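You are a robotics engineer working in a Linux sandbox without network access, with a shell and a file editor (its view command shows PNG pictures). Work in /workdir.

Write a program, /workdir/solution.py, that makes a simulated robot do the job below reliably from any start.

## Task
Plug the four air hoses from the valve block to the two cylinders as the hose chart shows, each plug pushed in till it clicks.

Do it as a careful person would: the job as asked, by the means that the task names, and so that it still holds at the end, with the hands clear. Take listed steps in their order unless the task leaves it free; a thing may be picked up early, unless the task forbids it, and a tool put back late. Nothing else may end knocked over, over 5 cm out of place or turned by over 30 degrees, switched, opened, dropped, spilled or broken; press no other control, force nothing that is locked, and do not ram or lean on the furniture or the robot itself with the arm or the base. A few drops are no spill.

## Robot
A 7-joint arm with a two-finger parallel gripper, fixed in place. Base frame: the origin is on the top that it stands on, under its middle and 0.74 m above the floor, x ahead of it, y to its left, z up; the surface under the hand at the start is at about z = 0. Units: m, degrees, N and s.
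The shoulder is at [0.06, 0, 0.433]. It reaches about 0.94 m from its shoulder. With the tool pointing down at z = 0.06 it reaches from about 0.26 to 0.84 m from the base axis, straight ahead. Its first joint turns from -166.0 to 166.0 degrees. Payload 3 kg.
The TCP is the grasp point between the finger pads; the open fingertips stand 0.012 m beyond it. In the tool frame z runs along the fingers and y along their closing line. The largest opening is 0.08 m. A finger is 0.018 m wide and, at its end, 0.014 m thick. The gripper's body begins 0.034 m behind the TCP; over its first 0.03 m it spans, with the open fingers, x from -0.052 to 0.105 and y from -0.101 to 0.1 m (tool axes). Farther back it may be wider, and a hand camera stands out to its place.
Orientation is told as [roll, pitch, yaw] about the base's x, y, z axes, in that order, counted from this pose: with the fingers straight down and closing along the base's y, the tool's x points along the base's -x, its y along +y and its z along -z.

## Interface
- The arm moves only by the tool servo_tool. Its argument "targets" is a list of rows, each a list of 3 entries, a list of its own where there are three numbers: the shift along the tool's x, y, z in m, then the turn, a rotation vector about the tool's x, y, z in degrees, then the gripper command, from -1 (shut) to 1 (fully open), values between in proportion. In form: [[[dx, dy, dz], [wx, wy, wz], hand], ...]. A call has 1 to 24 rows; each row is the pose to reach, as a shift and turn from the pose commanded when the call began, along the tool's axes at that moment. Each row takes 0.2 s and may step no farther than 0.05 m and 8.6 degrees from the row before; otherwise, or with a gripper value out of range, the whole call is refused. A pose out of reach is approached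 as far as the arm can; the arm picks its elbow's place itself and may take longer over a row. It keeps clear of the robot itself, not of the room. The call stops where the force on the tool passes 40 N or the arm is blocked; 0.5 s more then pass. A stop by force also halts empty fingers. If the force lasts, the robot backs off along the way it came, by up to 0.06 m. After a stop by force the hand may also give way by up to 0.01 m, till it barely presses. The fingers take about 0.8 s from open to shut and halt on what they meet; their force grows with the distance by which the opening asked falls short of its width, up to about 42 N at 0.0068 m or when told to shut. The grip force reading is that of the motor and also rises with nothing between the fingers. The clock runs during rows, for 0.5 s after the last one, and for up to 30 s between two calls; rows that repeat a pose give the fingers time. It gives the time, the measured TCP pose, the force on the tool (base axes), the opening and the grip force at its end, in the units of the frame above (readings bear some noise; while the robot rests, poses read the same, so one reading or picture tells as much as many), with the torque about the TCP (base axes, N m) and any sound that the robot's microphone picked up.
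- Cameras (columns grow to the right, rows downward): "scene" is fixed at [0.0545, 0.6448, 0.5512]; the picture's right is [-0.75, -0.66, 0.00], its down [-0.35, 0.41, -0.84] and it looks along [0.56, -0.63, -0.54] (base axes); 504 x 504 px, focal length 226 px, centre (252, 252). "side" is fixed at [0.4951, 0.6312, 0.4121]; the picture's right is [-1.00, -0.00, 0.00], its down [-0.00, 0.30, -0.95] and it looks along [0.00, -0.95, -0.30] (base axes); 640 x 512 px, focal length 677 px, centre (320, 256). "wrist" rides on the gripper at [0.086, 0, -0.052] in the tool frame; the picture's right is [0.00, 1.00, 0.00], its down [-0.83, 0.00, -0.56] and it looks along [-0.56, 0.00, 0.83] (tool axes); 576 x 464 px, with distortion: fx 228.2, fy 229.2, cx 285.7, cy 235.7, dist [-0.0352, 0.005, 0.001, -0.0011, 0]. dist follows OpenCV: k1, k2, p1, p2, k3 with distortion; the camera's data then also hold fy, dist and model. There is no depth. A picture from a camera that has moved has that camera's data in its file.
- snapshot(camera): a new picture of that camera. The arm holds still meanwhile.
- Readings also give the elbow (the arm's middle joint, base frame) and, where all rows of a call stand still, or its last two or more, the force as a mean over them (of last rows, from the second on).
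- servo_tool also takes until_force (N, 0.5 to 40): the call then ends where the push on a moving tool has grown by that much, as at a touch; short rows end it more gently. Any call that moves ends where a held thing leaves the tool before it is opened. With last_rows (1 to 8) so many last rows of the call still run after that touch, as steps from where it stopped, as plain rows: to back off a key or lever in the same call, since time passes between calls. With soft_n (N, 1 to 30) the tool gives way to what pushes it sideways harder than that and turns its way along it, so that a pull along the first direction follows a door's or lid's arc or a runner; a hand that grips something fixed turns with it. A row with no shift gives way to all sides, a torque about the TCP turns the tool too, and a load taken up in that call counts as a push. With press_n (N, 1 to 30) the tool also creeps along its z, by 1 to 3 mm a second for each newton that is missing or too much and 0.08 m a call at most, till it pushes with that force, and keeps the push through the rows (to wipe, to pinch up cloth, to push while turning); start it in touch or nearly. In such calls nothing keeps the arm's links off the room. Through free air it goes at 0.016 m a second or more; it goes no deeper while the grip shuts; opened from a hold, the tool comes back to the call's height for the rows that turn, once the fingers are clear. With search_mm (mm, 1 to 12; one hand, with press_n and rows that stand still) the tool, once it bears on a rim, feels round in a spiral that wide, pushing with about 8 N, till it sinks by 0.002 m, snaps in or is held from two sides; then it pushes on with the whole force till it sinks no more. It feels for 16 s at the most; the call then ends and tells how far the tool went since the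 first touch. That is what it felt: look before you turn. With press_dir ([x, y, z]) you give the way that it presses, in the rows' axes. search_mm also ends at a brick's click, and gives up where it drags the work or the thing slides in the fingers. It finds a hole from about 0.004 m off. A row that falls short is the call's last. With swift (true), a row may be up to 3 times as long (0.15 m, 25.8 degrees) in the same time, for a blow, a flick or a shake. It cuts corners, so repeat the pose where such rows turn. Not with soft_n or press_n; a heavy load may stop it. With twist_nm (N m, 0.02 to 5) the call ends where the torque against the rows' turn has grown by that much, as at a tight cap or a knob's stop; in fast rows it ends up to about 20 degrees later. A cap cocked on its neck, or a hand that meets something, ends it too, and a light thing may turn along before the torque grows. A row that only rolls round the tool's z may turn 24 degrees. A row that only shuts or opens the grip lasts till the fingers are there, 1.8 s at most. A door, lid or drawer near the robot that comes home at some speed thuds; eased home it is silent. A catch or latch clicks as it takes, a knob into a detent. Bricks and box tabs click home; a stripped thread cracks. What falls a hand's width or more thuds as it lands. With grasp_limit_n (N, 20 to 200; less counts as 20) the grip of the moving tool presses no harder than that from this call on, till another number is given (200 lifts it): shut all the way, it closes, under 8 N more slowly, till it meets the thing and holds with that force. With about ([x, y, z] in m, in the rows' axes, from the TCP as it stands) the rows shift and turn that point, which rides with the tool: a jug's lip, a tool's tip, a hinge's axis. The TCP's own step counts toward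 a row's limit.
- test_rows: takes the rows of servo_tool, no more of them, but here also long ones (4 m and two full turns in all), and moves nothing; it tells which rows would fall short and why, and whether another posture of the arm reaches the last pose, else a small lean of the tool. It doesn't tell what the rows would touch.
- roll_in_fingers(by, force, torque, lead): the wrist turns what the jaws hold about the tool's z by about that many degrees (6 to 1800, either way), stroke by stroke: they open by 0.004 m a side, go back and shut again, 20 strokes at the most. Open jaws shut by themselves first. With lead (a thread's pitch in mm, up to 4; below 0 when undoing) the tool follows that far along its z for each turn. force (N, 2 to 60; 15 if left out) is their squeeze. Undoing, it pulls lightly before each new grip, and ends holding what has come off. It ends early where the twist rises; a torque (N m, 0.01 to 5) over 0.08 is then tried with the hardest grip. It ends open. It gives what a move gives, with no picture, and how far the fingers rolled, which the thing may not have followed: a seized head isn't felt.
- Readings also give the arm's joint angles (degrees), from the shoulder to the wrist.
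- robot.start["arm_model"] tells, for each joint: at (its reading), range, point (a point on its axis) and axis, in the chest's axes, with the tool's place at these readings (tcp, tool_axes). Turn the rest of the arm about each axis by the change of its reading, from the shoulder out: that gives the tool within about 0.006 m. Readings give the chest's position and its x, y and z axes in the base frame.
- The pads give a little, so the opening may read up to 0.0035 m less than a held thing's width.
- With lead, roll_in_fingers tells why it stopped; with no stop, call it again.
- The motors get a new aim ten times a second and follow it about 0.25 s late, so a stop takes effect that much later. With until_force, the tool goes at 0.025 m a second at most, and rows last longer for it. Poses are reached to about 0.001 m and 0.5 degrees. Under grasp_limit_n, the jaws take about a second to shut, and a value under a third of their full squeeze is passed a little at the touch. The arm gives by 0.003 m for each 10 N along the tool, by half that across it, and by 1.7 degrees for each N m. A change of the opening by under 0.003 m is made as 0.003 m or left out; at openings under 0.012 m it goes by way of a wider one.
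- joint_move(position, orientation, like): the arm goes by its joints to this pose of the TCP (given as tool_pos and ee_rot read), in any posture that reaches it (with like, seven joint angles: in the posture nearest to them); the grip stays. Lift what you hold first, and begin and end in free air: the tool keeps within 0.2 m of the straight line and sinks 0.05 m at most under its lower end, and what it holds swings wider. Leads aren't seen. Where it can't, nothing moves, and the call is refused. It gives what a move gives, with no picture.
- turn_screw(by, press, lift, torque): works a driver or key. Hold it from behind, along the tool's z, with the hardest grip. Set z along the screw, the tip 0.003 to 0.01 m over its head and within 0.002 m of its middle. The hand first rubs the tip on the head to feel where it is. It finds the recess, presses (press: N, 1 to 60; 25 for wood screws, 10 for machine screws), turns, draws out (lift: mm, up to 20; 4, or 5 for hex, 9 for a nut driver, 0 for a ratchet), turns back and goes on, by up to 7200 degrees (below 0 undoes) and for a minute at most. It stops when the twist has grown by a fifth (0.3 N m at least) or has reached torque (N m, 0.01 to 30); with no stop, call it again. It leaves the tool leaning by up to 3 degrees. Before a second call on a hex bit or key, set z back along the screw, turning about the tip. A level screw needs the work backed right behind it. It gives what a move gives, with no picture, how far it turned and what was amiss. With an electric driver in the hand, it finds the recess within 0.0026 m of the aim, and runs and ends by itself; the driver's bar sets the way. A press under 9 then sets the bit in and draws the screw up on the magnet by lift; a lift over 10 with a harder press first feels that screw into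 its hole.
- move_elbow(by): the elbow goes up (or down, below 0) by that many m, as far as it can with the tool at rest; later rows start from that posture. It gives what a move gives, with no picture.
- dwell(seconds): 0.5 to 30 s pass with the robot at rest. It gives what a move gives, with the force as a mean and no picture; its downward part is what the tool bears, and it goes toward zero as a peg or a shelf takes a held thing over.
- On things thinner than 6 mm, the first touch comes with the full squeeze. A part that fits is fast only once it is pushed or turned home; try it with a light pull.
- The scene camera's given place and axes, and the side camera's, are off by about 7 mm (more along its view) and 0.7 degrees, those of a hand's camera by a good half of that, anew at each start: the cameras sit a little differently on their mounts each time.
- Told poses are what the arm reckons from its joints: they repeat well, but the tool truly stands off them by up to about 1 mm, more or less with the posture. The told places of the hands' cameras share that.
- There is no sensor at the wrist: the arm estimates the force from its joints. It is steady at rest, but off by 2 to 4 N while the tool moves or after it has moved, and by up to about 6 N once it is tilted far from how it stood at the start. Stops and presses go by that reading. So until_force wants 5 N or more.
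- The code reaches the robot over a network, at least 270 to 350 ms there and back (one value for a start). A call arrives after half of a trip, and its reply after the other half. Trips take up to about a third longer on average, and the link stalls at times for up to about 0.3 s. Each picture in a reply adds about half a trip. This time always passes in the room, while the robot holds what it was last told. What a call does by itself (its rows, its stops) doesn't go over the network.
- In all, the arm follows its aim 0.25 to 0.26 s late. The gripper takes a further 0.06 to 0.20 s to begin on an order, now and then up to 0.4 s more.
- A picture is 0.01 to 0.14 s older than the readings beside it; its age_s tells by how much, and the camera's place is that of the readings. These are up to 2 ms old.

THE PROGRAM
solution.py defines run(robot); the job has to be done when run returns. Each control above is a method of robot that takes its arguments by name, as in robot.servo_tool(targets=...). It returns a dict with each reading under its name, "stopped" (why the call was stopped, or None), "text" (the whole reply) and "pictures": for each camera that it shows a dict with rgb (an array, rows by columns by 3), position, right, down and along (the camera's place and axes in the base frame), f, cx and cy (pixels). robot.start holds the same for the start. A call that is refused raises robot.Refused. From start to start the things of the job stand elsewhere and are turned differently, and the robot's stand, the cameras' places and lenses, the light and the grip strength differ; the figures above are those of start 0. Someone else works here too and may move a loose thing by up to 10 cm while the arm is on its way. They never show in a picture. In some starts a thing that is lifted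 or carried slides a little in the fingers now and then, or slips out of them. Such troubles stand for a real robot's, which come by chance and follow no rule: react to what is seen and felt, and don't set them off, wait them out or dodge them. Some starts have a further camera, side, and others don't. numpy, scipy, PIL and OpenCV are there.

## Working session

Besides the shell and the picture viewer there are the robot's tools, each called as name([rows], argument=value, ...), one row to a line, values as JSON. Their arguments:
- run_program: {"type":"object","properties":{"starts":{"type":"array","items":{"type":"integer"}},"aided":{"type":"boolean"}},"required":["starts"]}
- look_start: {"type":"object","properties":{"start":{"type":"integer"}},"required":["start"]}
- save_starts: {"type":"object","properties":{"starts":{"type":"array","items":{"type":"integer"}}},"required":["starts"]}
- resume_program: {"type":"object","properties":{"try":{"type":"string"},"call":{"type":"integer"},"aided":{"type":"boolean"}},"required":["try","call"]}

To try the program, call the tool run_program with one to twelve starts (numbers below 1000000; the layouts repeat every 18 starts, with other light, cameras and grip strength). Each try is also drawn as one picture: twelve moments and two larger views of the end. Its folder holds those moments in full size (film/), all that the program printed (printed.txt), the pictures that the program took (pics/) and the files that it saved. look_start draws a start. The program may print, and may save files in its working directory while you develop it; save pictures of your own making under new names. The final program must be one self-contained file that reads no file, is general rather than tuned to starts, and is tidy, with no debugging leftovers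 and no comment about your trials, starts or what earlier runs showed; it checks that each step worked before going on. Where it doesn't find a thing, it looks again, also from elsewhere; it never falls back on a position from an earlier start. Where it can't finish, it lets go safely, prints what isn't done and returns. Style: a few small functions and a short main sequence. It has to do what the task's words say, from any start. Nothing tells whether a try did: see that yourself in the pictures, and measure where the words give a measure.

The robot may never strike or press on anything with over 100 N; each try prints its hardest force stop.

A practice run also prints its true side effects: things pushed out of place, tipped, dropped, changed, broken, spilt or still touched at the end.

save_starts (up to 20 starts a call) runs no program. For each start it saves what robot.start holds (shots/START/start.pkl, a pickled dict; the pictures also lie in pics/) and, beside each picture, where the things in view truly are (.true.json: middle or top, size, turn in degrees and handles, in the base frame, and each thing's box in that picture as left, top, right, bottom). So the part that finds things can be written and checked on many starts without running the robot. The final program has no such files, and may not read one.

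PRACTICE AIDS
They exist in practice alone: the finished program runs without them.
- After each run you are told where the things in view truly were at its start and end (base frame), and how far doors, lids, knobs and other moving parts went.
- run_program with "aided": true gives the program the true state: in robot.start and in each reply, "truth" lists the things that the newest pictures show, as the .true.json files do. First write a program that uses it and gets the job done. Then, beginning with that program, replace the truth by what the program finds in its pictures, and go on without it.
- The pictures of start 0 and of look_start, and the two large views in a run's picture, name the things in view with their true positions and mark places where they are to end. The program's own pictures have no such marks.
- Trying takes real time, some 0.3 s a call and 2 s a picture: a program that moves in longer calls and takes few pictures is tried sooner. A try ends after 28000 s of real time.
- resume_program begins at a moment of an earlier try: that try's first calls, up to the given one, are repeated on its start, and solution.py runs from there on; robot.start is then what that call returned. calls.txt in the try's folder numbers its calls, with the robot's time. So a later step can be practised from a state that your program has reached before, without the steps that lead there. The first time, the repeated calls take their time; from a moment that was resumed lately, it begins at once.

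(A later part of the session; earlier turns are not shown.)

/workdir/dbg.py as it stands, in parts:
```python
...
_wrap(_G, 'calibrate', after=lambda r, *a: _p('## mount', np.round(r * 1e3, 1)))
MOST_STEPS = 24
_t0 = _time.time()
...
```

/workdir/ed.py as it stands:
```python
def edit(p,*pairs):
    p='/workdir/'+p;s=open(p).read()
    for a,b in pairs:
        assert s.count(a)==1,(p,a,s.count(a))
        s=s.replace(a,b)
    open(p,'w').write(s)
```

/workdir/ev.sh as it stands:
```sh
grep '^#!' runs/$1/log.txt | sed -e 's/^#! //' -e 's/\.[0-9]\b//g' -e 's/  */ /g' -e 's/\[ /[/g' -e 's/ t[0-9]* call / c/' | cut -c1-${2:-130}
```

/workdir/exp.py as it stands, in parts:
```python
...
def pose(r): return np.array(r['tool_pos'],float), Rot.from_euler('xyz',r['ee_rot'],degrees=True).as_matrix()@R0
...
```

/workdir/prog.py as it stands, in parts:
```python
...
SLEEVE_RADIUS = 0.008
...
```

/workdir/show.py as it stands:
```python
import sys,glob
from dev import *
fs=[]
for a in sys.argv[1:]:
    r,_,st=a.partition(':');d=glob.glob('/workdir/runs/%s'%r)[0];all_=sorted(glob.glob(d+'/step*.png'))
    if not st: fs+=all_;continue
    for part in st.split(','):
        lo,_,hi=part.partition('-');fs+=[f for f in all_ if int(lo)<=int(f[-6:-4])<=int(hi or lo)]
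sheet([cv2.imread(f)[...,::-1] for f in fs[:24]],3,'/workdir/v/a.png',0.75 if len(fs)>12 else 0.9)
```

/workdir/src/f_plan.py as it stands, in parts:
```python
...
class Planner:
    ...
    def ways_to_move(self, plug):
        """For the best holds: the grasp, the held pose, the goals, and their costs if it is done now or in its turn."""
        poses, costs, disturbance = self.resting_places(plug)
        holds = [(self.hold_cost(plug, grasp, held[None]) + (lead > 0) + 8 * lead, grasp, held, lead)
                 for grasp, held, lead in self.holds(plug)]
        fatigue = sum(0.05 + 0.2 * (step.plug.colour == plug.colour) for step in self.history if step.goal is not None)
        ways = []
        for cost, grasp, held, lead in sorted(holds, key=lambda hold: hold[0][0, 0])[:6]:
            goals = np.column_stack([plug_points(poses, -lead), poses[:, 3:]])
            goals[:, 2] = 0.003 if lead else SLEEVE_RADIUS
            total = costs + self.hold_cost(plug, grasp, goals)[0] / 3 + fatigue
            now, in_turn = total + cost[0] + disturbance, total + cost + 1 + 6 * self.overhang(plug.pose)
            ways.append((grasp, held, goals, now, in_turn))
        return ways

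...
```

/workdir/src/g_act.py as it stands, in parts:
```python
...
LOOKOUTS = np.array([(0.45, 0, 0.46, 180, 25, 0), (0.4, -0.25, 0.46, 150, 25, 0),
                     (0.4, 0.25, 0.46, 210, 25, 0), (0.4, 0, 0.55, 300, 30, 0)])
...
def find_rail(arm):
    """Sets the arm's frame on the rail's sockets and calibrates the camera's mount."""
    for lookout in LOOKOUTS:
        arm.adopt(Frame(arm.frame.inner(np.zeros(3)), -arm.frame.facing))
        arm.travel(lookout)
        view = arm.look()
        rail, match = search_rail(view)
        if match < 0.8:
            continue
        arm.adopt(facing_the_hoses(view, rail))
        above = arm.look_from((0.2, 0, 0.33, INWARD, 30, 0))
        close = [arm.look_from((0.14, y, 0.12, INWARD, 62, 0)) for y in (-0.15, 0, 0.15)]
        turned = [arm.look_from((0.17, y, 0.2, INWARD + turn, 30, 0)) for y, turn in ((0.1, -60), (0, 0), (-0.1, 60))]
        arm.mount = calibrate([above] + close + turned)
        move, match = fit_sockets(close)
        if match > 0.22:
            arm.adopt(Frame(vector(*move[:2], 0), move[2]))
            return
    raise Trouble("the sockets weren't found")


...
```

run_program(starts=[54001,54005,54010,54013,54014,54015,54031,54017], aided=true)

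```text
start 54001: the program ran to its end; ended at 49 s after 26 calls; force stops 0; side effects: none; picture: runs/021_start54001/film.png
truly, at the start (base frame, m): blue air hose middle [0.55, -0.153, 0.005]; blue hose plug middle [0.717, -0.303, 0.008], turned -132.0 degrees; blue hose plug middle [0.398, 0.011, 0.008], turned 41.0 degrees; red air hose middle [0.601, -0.203, 0.003]; red hose plug middle [0.743, -0.373, 0.008], turned -32.0 degrees; red hose plug middle [0.464, -0.027, 0.008], turned -44.0 degrees; green air hose middle [0.456, -0.342, 0.003]; green hose plug middle [0.627, -0.487, 0.008], turned -43.0 degrees; green hose plug middle [0.285, -0.198, 0.008], turned -42.0 degrees; yellow air hose middle [0.447, -0.207, 0.003]; yellow hose plug middle [0.602, -0.369, 0.008], turned -60.0 degrees; yellow hose plug middle [0.291, -0.046, 0.008], turned -54.0 degrees; hose chart middle [0.184, -0.442, 0.133], turned 147.0 degrees
truly, at the end (base frame, m): blue air hose middle [0.55, -0.153, 0.005]; blue hose plug middle [0.717, -0.303, 0.008], turned -132.0 degrees; blue hose plug middle [0.398, 0.011, 0.008], turned 41.0 degrees; red air hose middle [0.601, -0.203, 0.003]; red hose plug middle [0.743, -0.373, 0.008], turned -32.0 degrees; red hose plug middle [0.464, -0.027, 0.008], turned -44.0 degrees; green air hose middle [0.456, -0.342, 0.003]; green hose plug middle [0.627, -0.487, 0.008], turned -43.0 degrees; green hose plug middle [0.285, -0.198, 0.008], turned -42.0 degrees; yellow air hose middle [0.447, -0.207, 0.003]; yellow hose plug middle [0.602, -0.369, 0.008], turned -60.0 degrees; yellow hose plug middle [0.291, -0.046, 0.008], turned -54.0 degrees

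start 54005: the program ran to its end; ended at 50 s after 26 calls; force stops 0; side effects: none; picture: runs/021_start54005/film.png
truly, at the start (base frame, m): blue air hose middle [0.411, -0.146, 0.003]; blue hose plug middle [0.609, -0.25, 0.008], turned -43.0 degrees; blue hose plug middle [0.215, -0.037, 0.008], turned -63.0 degrees; red air hose middle [0.337, -0.243, 0.003]; red hose plug middle [0.496, -0.4, 0.008], turned -49.0 degrees; red hose plug middle [0.178, -0.086, 0.008], turned -53.0 degrees; green air hose middle [0.462, -0.437, 0.003]; green hose plug middle [0.62, -0.596, 0.008], turned -49.0 degrees; green hose plug middle [0.304, -0.278, 0.008], turned -47.0 degrees; yellow air hose middle [0.433, -0.232, 0.005]; yellow hose plug middle [0.566, -0.412, 0.008], turned -74.0 degrees; yellow hose plug middle [0.321, -0.039, 0.008], turned 111.0 degrees
truly, at the end (base frame, m): blue air hose middle [0.411, -0.146, 0.003]; blue hose plug middle [0.609, -0.25, 0.008], turned -43.0 degrees; blue hose plug middle [0.215, -0.037, 0.008], turned -63.0 degrees; red air hose middle [0.337, -0.243, 0.003]; red hose plug middle [0.496, -0.4, 0.008], turned -49.0 degrees; red hose plug middle [0.178, -0.086, 0.008], turned -53.0 degrees; green air hose middle [0.462, -0.437, 0.003]; green hose plug middle [0.62, -0.596, 0.008], turned -49.0 degrees; green hose plug middle [0.304, -0.278, 0.008], turned -47.0 degrees; yellow air hose middle [0.433, -0.232, 0.005]; yellow hose plug middle [0.566, -0.412, 0.008], turned -74.0 degrees; yellow hose plug middle [0.321, -0.039, 0.008], turned 111.0 degrees

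start 54010: the program ran to its end; ended at 49 s after 26 calls; force stops 0; side effects: none; picture: runs/021_start54010/film.png
truly, at the start (base frame, m): blue air hose middle [0.545, -0.081, 0.003]; blue hose plug middle [0.705, -0.238, 0.008], turned -51.0 degrees; blue hose plug middle [0.385, 0.076, 0.008], turned -49.0 degrees; red air hose middle [0.468, -0.108, 0.003]; red hose plug middle [0.642, -0.249, 0.008], turned -43.0 degrees; red hose plug middle [0.294, 0.033, 0.008], turned -48.0 degrees; green air hose middle [0.55, -0.296, 0.004]; green hose plug middle [0.731, -0.429, 0.008], turned -55.0 degrees; green hose plug middle [0.367, -0.168, 0.008], turned 146.0 degrees; yellow air hose middle [0.406, -0.184, 0.003]; yellow hose plug middle [0.564, -0.34, 0.008], turned -42.0 degrees; yellow hose plug middle [0.252, -0.022, 0.008], turned -55.0 degrees; hose chart middle [0.227, -0.395, 0.133], turned 127.0 degrees
truly, at the end (base frame, m): blue air hose middle [0.545, -0.081, 0.003]; blue hose plug middle [0.705, -0.238, 0.008], turned -51.0 degrees; blue hose plug middle [0.385, 0.076, 0.008], turned -49.0 degrees; red air hose middle [0.468, -0.108, 0.003]; red hose plug middle [0.642, -0.249, 0.008], turned -43.0 degrees; red hose plug middle [0.294, 0.033, 0.008], turned -48.0 degrees; green air hose middle [0.55, -0.296, 0.004]; green hose plug middle [0.731, -0.429, 0.008], turned -55.0 degrees; green hose plug middle [0.367, -0.168, 0.008], turned 146.0 degrees; yellow air hose middle [0.406, -0.184, 0.003]; yellow hose plug middle [0.564, -0.34, 0.008], turned -42.0 degrees; yellow hose plug middle [0.252, -0.022, 0.008], turned -55.0 degrees

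start 54013: the program ran to its end; ended at 51 s after 26 calls; force stops 0; side effects: none; picture: runs/021_start54013/film.png
truly, at the start (base frame, m): blue air hose middle [0.42, 0.212, 0.003]; blue hose plug middle [0.644, 0.219, 0.008], turned -6.0 degrees; blue hose plug middle [0.197, 0.206, 0.008], turned -3.0 degrees; red air hose middle [0.467, 0.287, 0.003]; red hose plug middle [0.69, 0.263, 0.008], turned -10.0 degrees; red hose plug middle [0.244, 0.311, 0.008], turned -15.0 degrees; green air hose middle [0.631, 0.125, 0.003]; green hose plug middle [0.843, 0.062, 0.008], turned 1.0 degrees; green hose plug middle [0.419, 0.193, 0.008], turned -1.0 degrees; yellow air hose middle [0.576, 0.084, 0.005]; yellow hose plug middle [0.793, 0.118, 0.008], turned -160.0 degrees; yellow hose plug middle [0.353, 0.093, 0.008], turned -43.0 degrees
truly, at the end (base frame, m): blue air hose middle [0.42, 0.212, 0.003]; blue hose plug middle [0.644, 0.219, 0.008], turned -6.0 degrees; blue hose plug middle [0.197, 0.206, 0.008], turned -3.0 degrees; red air hose middle [0.467, 0.287, 0.003]; red hose plug middle [0.69, 0.263, 0.008], turned -10.0 degrees; red hose plug middle [0.244, 0.311, 0.008], turned -15.0 degrees; green air hose middle [0.631, 0.125, 0.003]; green hose plug middle [0.843, 0.062, 0.008], turned 1.0 degrees; green hose plug middle [0.419, 0.193, 0.008], turned -1.0 degrees; yellow air hose middle [0.576, 0.084, 0.005]; yellow hose plug middle [0.793, 0.118, 0.008], turned -160.0 degrees; yellow hose plug middle [0.353, 0.093, 0.008], turned -43.0 degrees

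start 54014: the program ran to its end; ended at 48 s after 26 calls; force stops 0; side effects: none; picture: runs/021_start54014/film.png
truly, at the start (base frame, m): blue air hose middle [0.593, -0.012, 0.003]; blue hose plug middle [0.756, -0.166, 0.008], turned -50.0 degrees; blue hose plug middle [0.429, 0.141, 0.008], turned -48.0 degrees; red air hose middle [0.627, -0.21, 0.003]; red hose plug middle [0.751, -0.397, 0.008], turned -60.0 degrees; red hose plug middle [0.503, -0.024, 0.008], turned -65.0 degrees; green air hose middle [0.5, -0.233, 0.003]; green hose plug middle [0.668, -0.382, 0.008], turned -45.0 degrees; green hose plug middle [0.333, -0.085, 0.008], turned -44.0 degrees; yellow air hose middle [0.509, -0.119, 0.003]; yellow hose plug middle [0.624, -0.312, 0.008], turned -73.0 degrees; yellow hose plug middle [0.395, 0.073, 0.008], turned -67.0 degrees; hose chart middle [0.262, -0.42, 0.133], turned 146.0 degrees
truly, at the end (base frame, m): blue air hose middle [0.593, -0.012, 0.003]; blue hose plug middle [0.756, -0.166, 0.008], turned -50.0 degrees; blue hose plug middle [0.429, 0.141, 0.008], turned -48.0 degrees; red air hose middle [0.627, -0.21, 0.003]; red hose plug middle [0.751, -0.397, 0.008], turned -60.0 degrees; red hose plug middle [0.503, -0.024, 0.008], turned -65.0 degrees; green air hose middle [0.5, -0.233, 0.003]; green hose plug middle [0.668, -0.382, 0.008], turned -45.0 degrees; green hose plug middle [0.333, -0.085, 0.008], turned -44.0 degrees; yellow air hose middle [0.509, -0.119, 0.003]; yellow hose plug middle [0.624, -0.312, 0.008], turned -73.0 degrees; yellow hose plug middle [0.395, 0.073, 0.008], turned -67.0 degrees

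start 54015: the program ran to its end; ended at 50 s after 26 calls; force stops 0; side effects: none; picture: runs/021_start54015/film.png
truly, at the start (base frame, m): blue air hose middle [0.57, -0.134, 0.003]; blue hose plug middle [0.738, -0.281, 0.008], turned -48.0 degrees; blue hose plug middle [0.402, 0.014, 0.008], turned -46.0 degrees; red air hose middle [0.586, -0.322, 0.003]; red hose plug middle [0.693, -0.518, 0.008], turned -67.0 degrees; red hose plug middle [0.48, -0.124, 0.008], turned -76.0 degrees; green air hose middle [0.396, -0.207, 0.003]; green hose plug middle [0.524, -0.39, 0.008], turned -59.0 degrees; green hose plug middle [0.268, -0.023, 0.008], turned -54.0 degrees; yellow air hose middle [0.491, -0.277, 0.005]; yellow hose plug middle [0.669, -0.41, 0.008], turned 153.0 degrees; yellow hose plug middle [0.323, -0.129, 0.008], turned 139.0 degrees; hose chart middle [0.254, -0.532, 0.133], turned 131.0 degrees
truly, at the end (base frame, m): blue air hose middle [0.57, -0.134, 0.003]; blue hose plug middle [0.738, -0.281, 0.008], turned -48.0 degrees; blue hose plug middle [0.402, 0.014, 0.008], turned -46.0 degrees; red air hose middle [0.586, -0.322, 0.003]; red hose plug middle [0.693, -0.518, 0.008], turned -67.0 degrees; red hose plug middle [0.48, -0.124, 0.008], turned -76.0 degrees; green air hose middle [0.396, -0.207, 0.003]; green hose plug middle [0.524, -0.39, 0.008], turned -59.0 degrees; green hose plug middle [0.268, -0.023, 0.008], turned -54.0 degrees; yellow air hose middle [0.491, -0.277, 0.005]; yellow hose plug middle [0.669, -0.41, 0.008], turned 153.0 degrees; yellow hose plug middle [0.323, -0.129, 0.008], turned 139.0 degrees

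start 54031: the program ran to its end; ended at 51 s after 26 calls; force stops 0; side effects: none; picture: runs/021_start54031/film.png
truly, at the start (base frame, m): blue air hose middle [0.42, 0.212, 0.003]; blue hose plug middle [0.644, 0.219, 0.008], turned -6.0 degrees; blue hose plug middle [0.197, 0.206, 0.008], turned -3.0 degrees; red air hose middle [0.467, 0.287, 0.003]; red hose plug middle [0.69, 0.263, 0.008], turned -10.0 degrees; red hose plug middle [0.244, 0.311, 0.008], turned -15.0 degrees; green air hose middle [0.631, 0.125, 0.003]; green hose plug middle [0.843, 0.062, 0.008], turned 1.0 degrees; green hose plug middle [0.419, 0.193, 0.008], turned -1.0 degrees; yellow air hose middle [0.576, 0.084, 0.005]; yellow hose plug middle [0.793, 0.118, 0.008], turned -160.0 degrees; yellow hose plug middle [0.353, 0.093, 0.008], turned -43.0 degrees
truly, at the end (base frame, m): blue air hose middle [0.42, 0.212, 0.003]; blue hose plug middle [0.644, 0.219, 0.008], turned -6.0 degrees; blue hose plug middle [0.197, 0.206, 0.008], turned -3.0 degrees; red air hose middle [0.467, 0.287, 0.003]; red hose plug middle [0.69, 0.263, 0.008], turned -10.0 degrees; red hose plug middle [0.244, 0.311, 0.008], turned -15.0 degrees; green air hose middle [0.631, 0.125, 0.003]; green hose plug middle [0.843, 0.062, 0.008], turned 1.0 degrees; green hose plug middle [0.419, 0.193, 0.008], turned -1.0 degrees; yellow air hose middle [0.576, 0.084, 0.005]; yellow hose plug middle [0.793, 0.118, 0.008], turned -160.0 degrees; yellow hose plug middle [0.353, 0.093, 0.008], turned -43.0 degrees

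start 54017: the program ran to its end; ended at 51 s after 26 calls; force stops 0; side effects: none; picture: runs/021_start54017/film.png
truly, at the start (base frame, m): blue air hose middle [0.547, -0.191, 0.003]; blue hose plug middle [0.698, -0.357, 0.008], turned -55.0 degrees; blue hose plug middle [0.396, -0.026, 0.008], turned -52.0 degrees; red air hose middle [0.449, -0.174, 0.003]; red hose plug middle [0.587, -0.351, 0.008], turned -56.0 degrees; red hose plug middle [0.312, 0.003, 0.008], turned -61.0 degrees; green air hose middle [0.565, -0.359, 0.003]; green hose plug middle [0.718, -0.523, 0.008], turned -50.0 degrees; green hose plug middle [0.411, -0.196, 0.008], turned -49.0 degrees; yellow air hose middle [0.473, -0.408, 0.003]; yellow hose plug middle [0.632, -0.566, 0.008], turned -58.0 degrees; yellow hose plug middle [0.314, -0.251, 0.008], turned -52.0 degrees; hose chart middle [0.135, -0.467, 0.133], turned 142.0 degrees
truly, at the end (base frame, m): blue air hose middle [0.547, -0.191, 0.003]; blue hose plug middle [0.698, -0.357, 0.008], turned -55.0 degrees; blue hose plug middle [0.396, -0.026, 0.008], turned -52.0 degrees; red air hose middle [0.449, -0.174, 0.003]; red hose plug middle [0.587, -0.351, 0.008], turned -56.0 degrees; red hose plug middle [0.312, 0.003, 0.008], turned -61.0 degrees; green air hose middle [0.565, -0.359, 0.003]; green hose plug middle [0.718, -0.523, 0.008], turned -50.0 degrees; green hose plug middle [0.411, -0.196, 0.008], turned -49.0 degrees; yellow air hose middle [0.473, -0.408, 0.003]; yellow hose plug middle [0.632, -0.566, 0.008], turned -58.0 degrees; yellow hose plug middle [0.314, -0.251, 0.008], turned -52.0 degrees
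```

```bash
cd /workdir && for d in runs/021_*; do echo -n "$d "; cat $d/log.txt; done
```

```text
runs/021_start54001 0.96 [8. 9.] 0 True | 0.94 [-5.  9.] 0 True | 0.75 [ 29. 353.] -5 True | 0.95 [-0.  4.] 0 True | rbrybgyg 48.5
runs/021_start54005 0.96 [ 10. -11.] 0 True | 0.82 [ 1. -2.] 1 True | 0.72 [150. 588.] -26 True | 0.95 [23.  1.] 0 True | rbrybgyg 48.9
runs/021_start54010 0.96 [-4. 11.] 0 True | 0.95 [-5.  4.] 1 True | 0.70 [ 30. 363.] 1 True | 0.97 [1. 5.] -2 True | rbrybgyg 48.4
runs/021_start54013 0.93 [-6.  1.] 2 True | 0.84 [-6.  6.] 0 True | 0.95 [-6.  6.] 0 True | 0.90 [-6. -1.] 2 True | rbrybgyg 50.5
runs/021_start54014 0.97 [0. 5.] 0 True | 0.97 [-1.  5.] 0 True | 0.77 [12. 13.] 0 True | 0.99 [-12.   8.] 0 True | rbrybgyg 47.6
runs/021_start54015 0.98 [11.  4.] -2 True | 0.97 [6. 9.] 0 True | 0.87 [ 28. 344.] -4 True | 0.96 [3. 3.] -2 True | rbrybgyg 49.4
runs/021_start54017 0.99 [7. 1.] -2 True | 0.84 [6. 1.] 0 True | 0.86 [ 56. 334.] -12 True | 0.94 [12.  5.] -2 True | rbrybgyg 50.1
runs/021_start54031 0.93 [-1.  6.] 2 True | 0.87 [-1.  6.] 0 True | 0.93 [-0.  5.] 0 True | 0.89 [-13.   7.] 3 True | rbrybgyg 50.3
```

```bash
cd /workdir && python3 - <<'E'
from ed import *
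edit('src/g_act.py',
("""    for lookout in LOOKOUTS:
""","""    for least_match, lookout in product((0.9, 0.75), LOOKOUTS):
"""),
("        if match < 0.8:\n","        if match < least_match:\n"))
E
echo "013_start18005 23" > resume.txt; sed -i 's/^MOST_STEPS = 24/MOST_STEPS = 26/' dbg.py; python3 build.py dbg.py; bash ev.sh 013_start18005 | tail -12; python3 show.py 013_start18005:21-24
```

```text
15 c384 rm rS yS yR bR bS gH gH | r0 ends30 -90 [36 -123 8 256 0] -> [240 -240 8 288 0]
16 c404 rR rS yS yR bR bS gH gH | r0 sides15 0 [238 -238 8 289 0] -> IN
17 c426 rH rS yS yR bR bS gH gH | r2 hose5 0 [140 0 3 90 0] -> [166 -195 3 85 0]
18 c446 rH rm yS yR bR bS gH gH | r2 ends30 90 [138 -46 11 144 2] -> [210 -40 8 85 0]
19 c466 rH rR yS yR bm bS gH gH | r2 sides15 0 [210 -37 8 105 0] -> IN
20 c488 rH rH yR yS bR bS gH gH | y3 sides15 0 [111 -173 8 258 0] -> IN
21 c510 rH rH yH yS bR bS gH gH | b1 sides15 0 [253 -94 8 273 0] -> IN
22 c532 rH rH yH ym bH bR gH gH | b4 sides30 0 [149 224 8 97 0] -> IN
23 c554 rH rH yH yS bH bH gH gH None
24 c566 rH rH yH yS bH bH gH gH None
25 c578 rH rH yH yS bH bH gH gH None
steps 25 calls 592 real 1682 s
```

View /workdir/v/a.png

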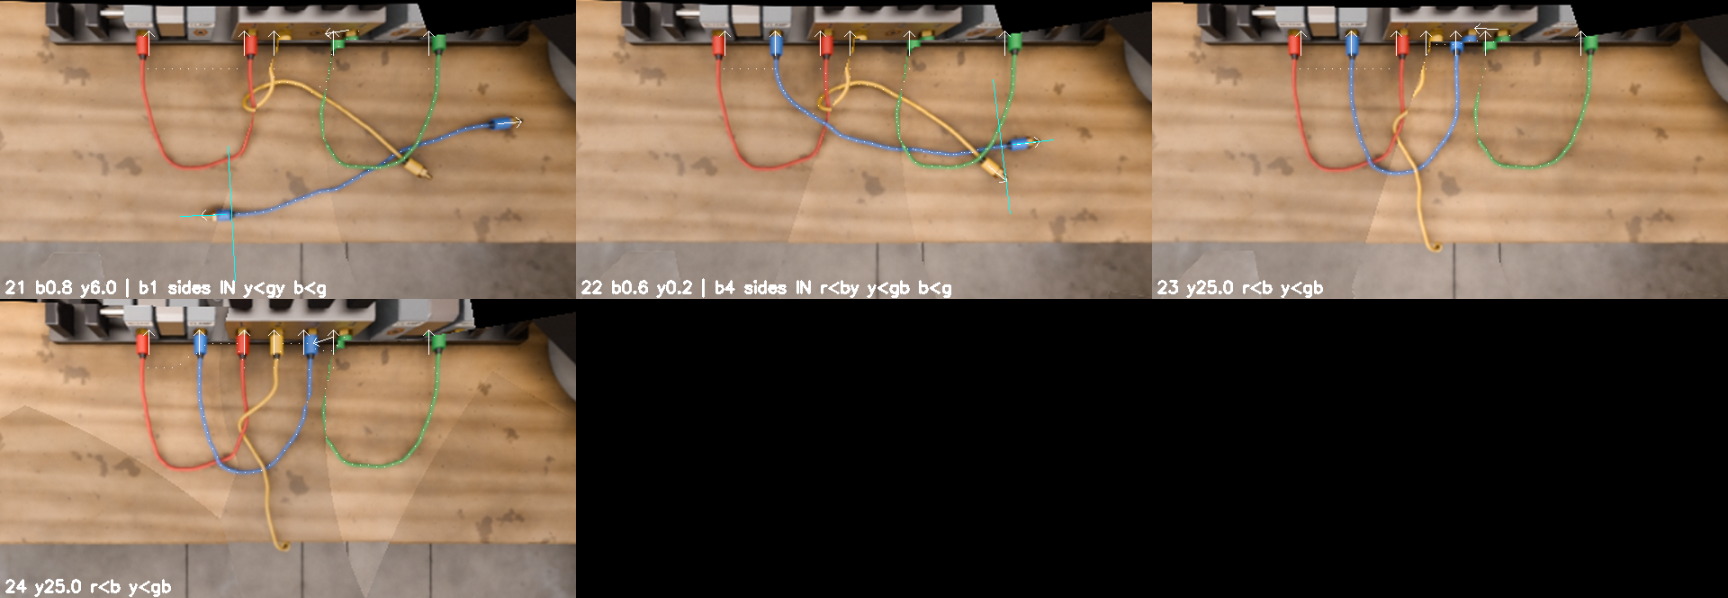

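resume_program(try="013_start18005", call=554, aided=true)

```text
start 18005: the program ran to its end; ended at 2436 s after 702 calls; force stops 0; side effects: none; picture: runs/022_start18005/film.png
truly, at the start (base frame, m): blue air hose middle [0.411, -0.146, 0.003]; blue hose plug middle [0.609, -0.25, 0.008], turned -43.0 degrees; blue hose plug middle [0.215, -0.037, 0.008], turned -63.0 degrees; red air hose middle [0.337, -0.243, 0.003]; red hose plug middle [0.496, -0.4, 0.008], turned -49.0 degrees; red hose plug middle [0.178, -0.086, 0.008], turned -53.0 degrees; green air hose middle [0.462, -0.437, 0.003]; green hose plug middle [0.62, -0.596, 0.008], turned -49.0 degrees; green hose plug middle [0.304, -0.278, 0.008], turned -47.0 degrees; yellow air hose middle [0.433, -0.232, 0.005]; yellow hose plug middle [0.566, -0.412, 0.008], turned -74.0 degrees; yellow hose plug middle [0.321, -0.039, 0.008], turned 111.0 degrees
truly, at the end (base frame, m): blue air hose middle [0.481, -0.304, 0.021]; blue hose plug middle [0.455, -0.439, 0.04], turned -61.0 degrees; blue hose plug middle [0.346, -0.33, 0.04], turned 0.0 degrees; red air hose middle [0.532, -0.357, 0.021]; red hose plug middle [0.508, -0.493, 0.04], turned -46.0 degrees; red hose plug middle [0.408, -0.392, 0.04], turned -30.0 degrees; green air hose middle [0.35, -0.176, 0.021]; green hose plug middle [0.315, -0.299, 0.04], turned -47.0 degrees; green hose plug middle [0.214, -0.199, 0.04], turned -44.0 degrees; yellow air hose middle [0.523, -0.228, 0.001]; yellow hose plug middle [0.378, -0.361, 0.04], turned -45.0 degrees; yellow hose plug middle [0.59, -0.133, -0.126], turned 74.0 degrees
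Not all hoses are plugged in: no plug is home in the sockets [7], counted from the left.
steps 26
```

```bash
cd /workdir && rm resume.txt; d=$(ls runs | tail -1); echo $d; bash ev.sh $d; cat runs/$d/printed.txt
```

```text
022_start18005
1 c12 rH rH yH y? bH bH gH gH | y6 hose5 0 [276 -24 3 17 0] -> [256 -29 3 85 0]
2 c39 rH rH yH y? bH bH gH gH | y6 hose5 0 [256 -24 3 17 0] -> [254 -59 3 85 0]
3 c66 rH rH yH y? bH bH gH gH | y6 hose5 0 [256 -60 3 27 0] -> [254 -56 3 85 0]
4 c93 rH rH yH y? bH bH gH gH | y6 hose5 180 [234 -60 3 -11 0] -> [252 -85 3 85 0]
 STOP [252 -85 45 265 5] [244. -82. 44.] in row 15: the force on the tool changed by as much 
 carry failed w 4
5 c120 rH rH yH y? bH bH gH gH | y6 hose5 180 [214 -60 3 0 0] -> [234 -129 3 85 0]
 STOP [234 -129 45 265 5] [218. -96. 43.] in row 8: the force on the tool changed by as much a
 carry failed w 4
6 c147 rH rH yH y? bH bH gH gH | y6 hose5 0 [258 -66 3 17 0] -> [239 -80 3 85 0]
7 c174 rH rH yH y? bH bH gH gH | y6 hose5 180 [238 -82 3 6 0] -> [237 -105 3 85 0]
 STOP [237 -105 13 265 5] [236. -105. 18.] in row 5: the force on the tool changed by as much a
8 c200 rH rH yH y? bH bH gH gH | y6 hose5 180 [222 -102 3 -11 0] -> [236 -114 3 85 0]
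 STOP [236 -114 45 265 5] [222. -108. 43.] in row 10: the force on the tool changed by as much 
 carry failed w 4
9 c227 rH rH yH y? bH bH gH gH | y6 hose5 0 [274 -76 3 35 0] -> [256 -36 3 85 0]
10 c248 rH rH yH ym bH bH gH gH | y6 sides15 0 [300 -0 8 254 0] -> IN
 close: none
11 c265 rH rH yH y? bH bH gH gH | y6 hose5 0 [278 -14 3 27 0] -> [258 -8 3 85 0]
12 c291 rH rH yH y? bH bH gH gH | y6 hose5 0 [214 -40 3 17 0] -> [249 -110 3 85 0]
 STOP [249 -110 45 85 5] [222. -69. 45.] in row 5: the force on the tool changed by as much a
 carry failed w 4
13 c320 rH rH yH y? bH bH gH gH | y6 hose5 180 [236 -36 3 0 0] -> [252 -105 3 85 0]
 STOP [252 -105 45 265 5] [240. -83. 43.] in row 10: the force on the tool changed by as much 
 carry failed w 4
14 c347 rH rH yH y? bH bH gH gH | y6 hose5 0 [238 -36 3 11 0] -> [252 -85 3 85 0]
 STOP [252 -85 45 85 5] [242. -76. 44.] in row 11: the force on the tool changed by as much 
 carry failed w 4
15 c376 rH rH yH y? bH bH gH gH | y6 hose5 0 [276 -24 3 35 0] -> [240 -2 3 85 0]
16 c403 rH rH yH y? bH bH gH gH | y6 hose5 0 [268 -4 3 48 0] -> [240 -2 3 85 0]
17 c430 rH rH yH y? bH bH gH gH | y6 hose5 0 [266 -4 3 48 0] -> [241 0 3 85 0]
18 c457 rH rH yH y? bH bH gH gH | y6 hose5 0 [218 -36 3 31 0] -> [250 -105 3 85 0]
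 STOP [250 -105 45 85 5] [228. -73. 43.] in row 7: the force on the tool changed by as much a
 carry failed w 4
19 c485 rH rH yH y? bH bH gH gH | y6 hose5 0 [258 -24 3 27 0] -> [224 -0 3 85 0]
20 c512 rH rH yH y? bH bH gH gH | y6 hose5 0 [230 -16 3 31 0] -> [222 -4 3 85 0]
21 c539 rH rH yH y? bH bH gH gH | y6 hose5 0 [266 16 3 39 0] -> [241 0 3 85 0]
22 c566 rH rH yH y? bH bH gH gH | y6 hose5 0 [240 -14 3 31 0] -> [223 7 3 85 0]
23 c592 rH rH yH y? bH bH gH gH | y6 hose5 0 [242 -6 3 31 0] -> [223 9 3 85 0]
 STOP [223 9 13 85 5] [224. 10. 18.] in row 6: the force on the tool changed by as much a
24 c618 rH rH yH y? bH bH gH gH | y6 hose5 0 [266 16 3 35 0] -> [226 20 3 85 0]
25 c644 rH rH yH y? bH bH gH gH | y6 hose5 0 [220 -14 3 48 0] -> [251 -95 3 85 0]
 STOP [251 -95 45 85 5] [235. -69. 43.] in row 4: the force on the tool changed by as much a
 carry failed w 4
26 c672 rH rH yH y? bH bH gH gH | y6 hose5 0 [214 -42 3 38 0] -> [249 -114 3 85 0]
 STOP [213 -41 12 31 5] [213. -41. 13.] in row 6: the force on the tool changed by as much a
 STOP [249 -114 45 85 5] [220. -71. 44.] in row 4: the force on the tool changed by as much a
 carry failed w 4
steps 26 calls 702 real 3302 s
Not all hoses are plugged in: no plug is home in the sockets [7], counted from the left.
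steps 26
```

```bash
cd /workdir && python3 - <<'E'
from ed import *
edit('src/f_plan.py',
("""            goals[:, 2] = 0.003 if lead else SLEEVE_RADIUS
""","""            goals[:, 2] = 0.003 if lead else SLEEVE_RADIUS
            if lead and plug.pose[0] > self.scene.edge - 0.005:  # it hangs over the edge and is only drawn up
                goals[:] = [max(self.scene.edge - 0.06 - lead, 0.12), *held[1:]]
"""))
E
echo "013_start18005 23" > resume.txt; sed -i 's/^MOST_STEPS = 26/MOST_STEPS = 8/' dbg.py; python3 build.py dbg.py; cat t31.py; python3 t31.py 022_start18005:1 022_start18005:10 022_start18005:20
```

```text
from dv import *
import sys
ims=[]
for a in sys.argv[1:]:
    r,n=a.split(':');V,arm,d=loadstep(r,int(n));sc=P.Scene(V,WIRING,d['clicked'])
    hist=[P.Step(0,P.Plug('x',None,socket=s),P.replace(P.FORWARD,kind=k),h) for s,k,h in d['history']]
    pl=P.Planner(arm,sc,hist);st=pl.next_step()
    order=min(P.permutations(pl.hoses),key=lambda o:pl.plan(o)[0]);c,steps=pl.plan(order)
    costs=' '.join(c[0]+'%.1f'%s.cost+'*'*(s.goal is not None) for c,s in zip(order,steps));print(a,costs,'edge %.3f'%sc.edge)
    ims.append(draw(V,sc,st,n+' '+costs))
sheet(ims,3,'v/a.png',0.9)
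022_start18005:1 y6.8* edge 0.304
022_start18005:10 y8.4* edge 0.300
022_start18005:20 y16.9* edge 0.302
```

resume_program(try="013_start18005", call=554, aided=true)

```text
start 18005: the program ran to its end; ended at 1274 s after 82 calls; force stops 0; side effects: none; picture: runs/023_start18005/film.png
truly, at the start (base frame, m): blue air hose middle [0.411, -0.146, 0.003]; blue hose plug middle [0.609, -0.25, 0.008], turned -43.0 degrees; blue hose plug middle [0.215, -0.037, 0.008], turned -63.0 degrees; red air hose middle [0.337, -0.243, 0.003]; red hose plug middle [0.496, -0.4, 0.008], turned -49.0 degrees; red hose plug middle [0.178, -0.086, 0.008], turned -53.0 degrees; green air hose middle [0.462, -0.437, 0.003]; green hose plug middle [0.62, -0.596, 0.008], turned -49.0 degrees; green hose plug middle [0.304, -0.278, 0.008], turned -47.0 degrees; yellow air hose middle [0.433, -0.232, 0.005]; yellow hose plug middle [0.566, -0.412, 0.008], turned -74.0 degrees; yellow hose plug middle [0.321, -0.039, 0.008], turned 111.0 degrees
truly, at the end (base frame, m): blue air hose middle [0.477, -0.301, 0.019]; blue hose plug middle [0.455, -0.439, 0.04], turned -59.0 degrees; blue hose plug middle [0.346, -0.33, 0.04], turned -26.0 degrees; red air hose middle [0.54, -0.363, 0.019]; red hose plug middle [0.508, -0.493, 0.04], turned -46.0 degrees; red hose plug middle [0.408, -0.392, 0.04], turned -22.0 degrees; green air hose middle [0.35, -0.176, 0.021]; green hose plug middle [0.315, -0.299, 0.04], turned -47.0 degrees; green hose plug middle [0.214, -0.199, 0.04], turned -43.0 degrees; yellow air hose middle [0.417, -0.263, 0.026]; yellow hose plug middle [0.377, -0.361, 0.04], turned -43.0 degrees; yellow hose plug middle [0.268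, -0.252, 0.04], turned 135.0 degrees
All four hoses are plugged in.
steps 3
```

```bash
cd /workdir && rm resume.txt; d=$(ls runs | tail -1); echo $d; bash ev.sh $d; cat runs/$d/printed.txt; python3 show.py $d:1-8,99
```

```text
023_start18005
1 c12 rH rH yH y? bH bH gH gH | y6 hose5 0 [284 -22 3 17 0] -> [120 -22 3 17 0]
2 c34 rH rH yH ym bH bH gH gH | y6 sides15 180 [252 6 8 -8 -0] -> [240 180 8 85 0]
3 c55 rH rH yH yR bH bH gH gH | y6 sides15 0 [239 189 8 62 0] -> IN
steps 3 calls 82 real 249 s
All four hoses are plugged in.
steps 3
```

View /workdir/v/a.png

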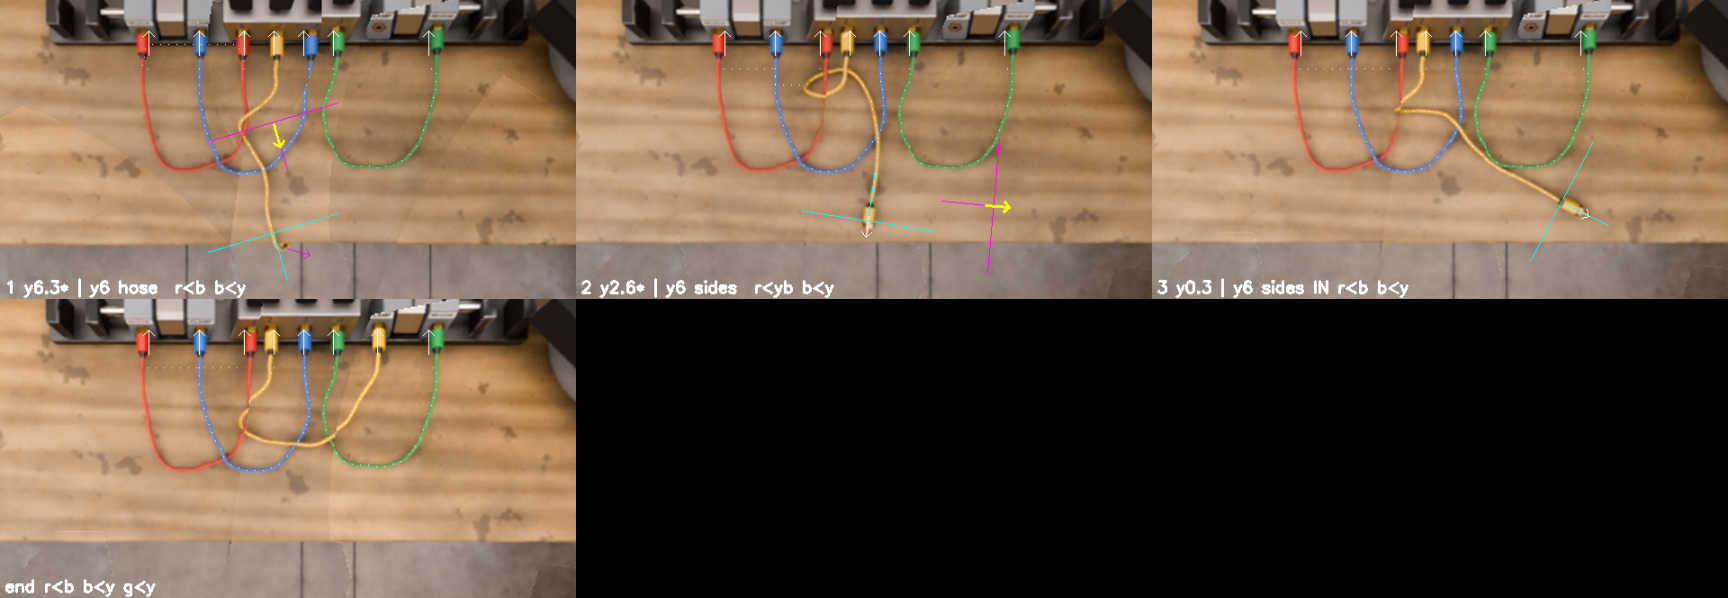

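```bash
cd /workdir && sed -i 's/^MOST_STEPS = 8/MOST_STEPS = 30/' dbg.py && python3 build.py - && wc -l solution.py && awk 'length>120' solution.py; python3 -m pyflakes solution.py 2>&1 | head; python3 - <<'E'
import ast,re,collections
s=open('/workdir/solution.py').read();t=ast.parse(s)
names=[n.name for n in ast.walk(t) if isinstance(n,(ast.FunctionDef,ast.ClassDef))]+[x.id for n in t.body if isinstance(n,ast.Assign) for tg in n.targets for x in ast.walk(tg) if isinstance(x,ast.Name)]+[a.asname or a.name for n in t.body if isinstance(n,(ast.Import,ast.ImportFrom)) for a in n.names]
print([n for n in names if len(re.findall(r'\b'+n+r'\b',s))<2])
print(sorted(((n.end_lineno-n.lineno+1,n.name) for n in ast.walk(t) if isinstance(n,ast.FunctionDef)),reverse=True)[:8])
E
grep -n -i "truth\|open(\|trial\|debug\|pickle\|imwrite" solution.py; grep -n "\.along\|along" src/f_plan.py | head -12; python3 -c "
import random
random.seed(5)
for ks in ([1,5,10,13,14,15,4,7,16,3,9,17],[0,2,6,8,11,12,4,5,7,13,16,15]): print([18*random.randrange(4000,55000)+k for k in ks])"
```

```text
1172 solution.py
python3.13: No module named pyflakes
[]
[(27, 'colour_maps'), (27, 'calibrate'), (25, 'fit_plug'), (23, 'find_hose'), (22, 'plug_marks'), (19, 'find_rail'), (18, 'resting_places'), (18, 'follow')]
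10:    along: float       # the TCP lies this far ahead of the sleeve's middle,
22:        return np.concatenate([plug_points(plugs, self.along) + offset, vector(heading, lean, tilt)], axis=-1)
29:        along, across = np.meshgrid([-0.008, 0, 0.008], np.linspace(-half, half, 11))
30:        return plug_points(plugs, self.along + along.ravel(), across.ravel())
[806797, 373325, 947044, 494941, 886496, 944817, 841162, 697255, 106216, 621273, 987363, 365795]
[837558, 133166, 257028, 205550, 510581, 625332, 362866, 521159, 713437, 192289, 749050, 366135]
```

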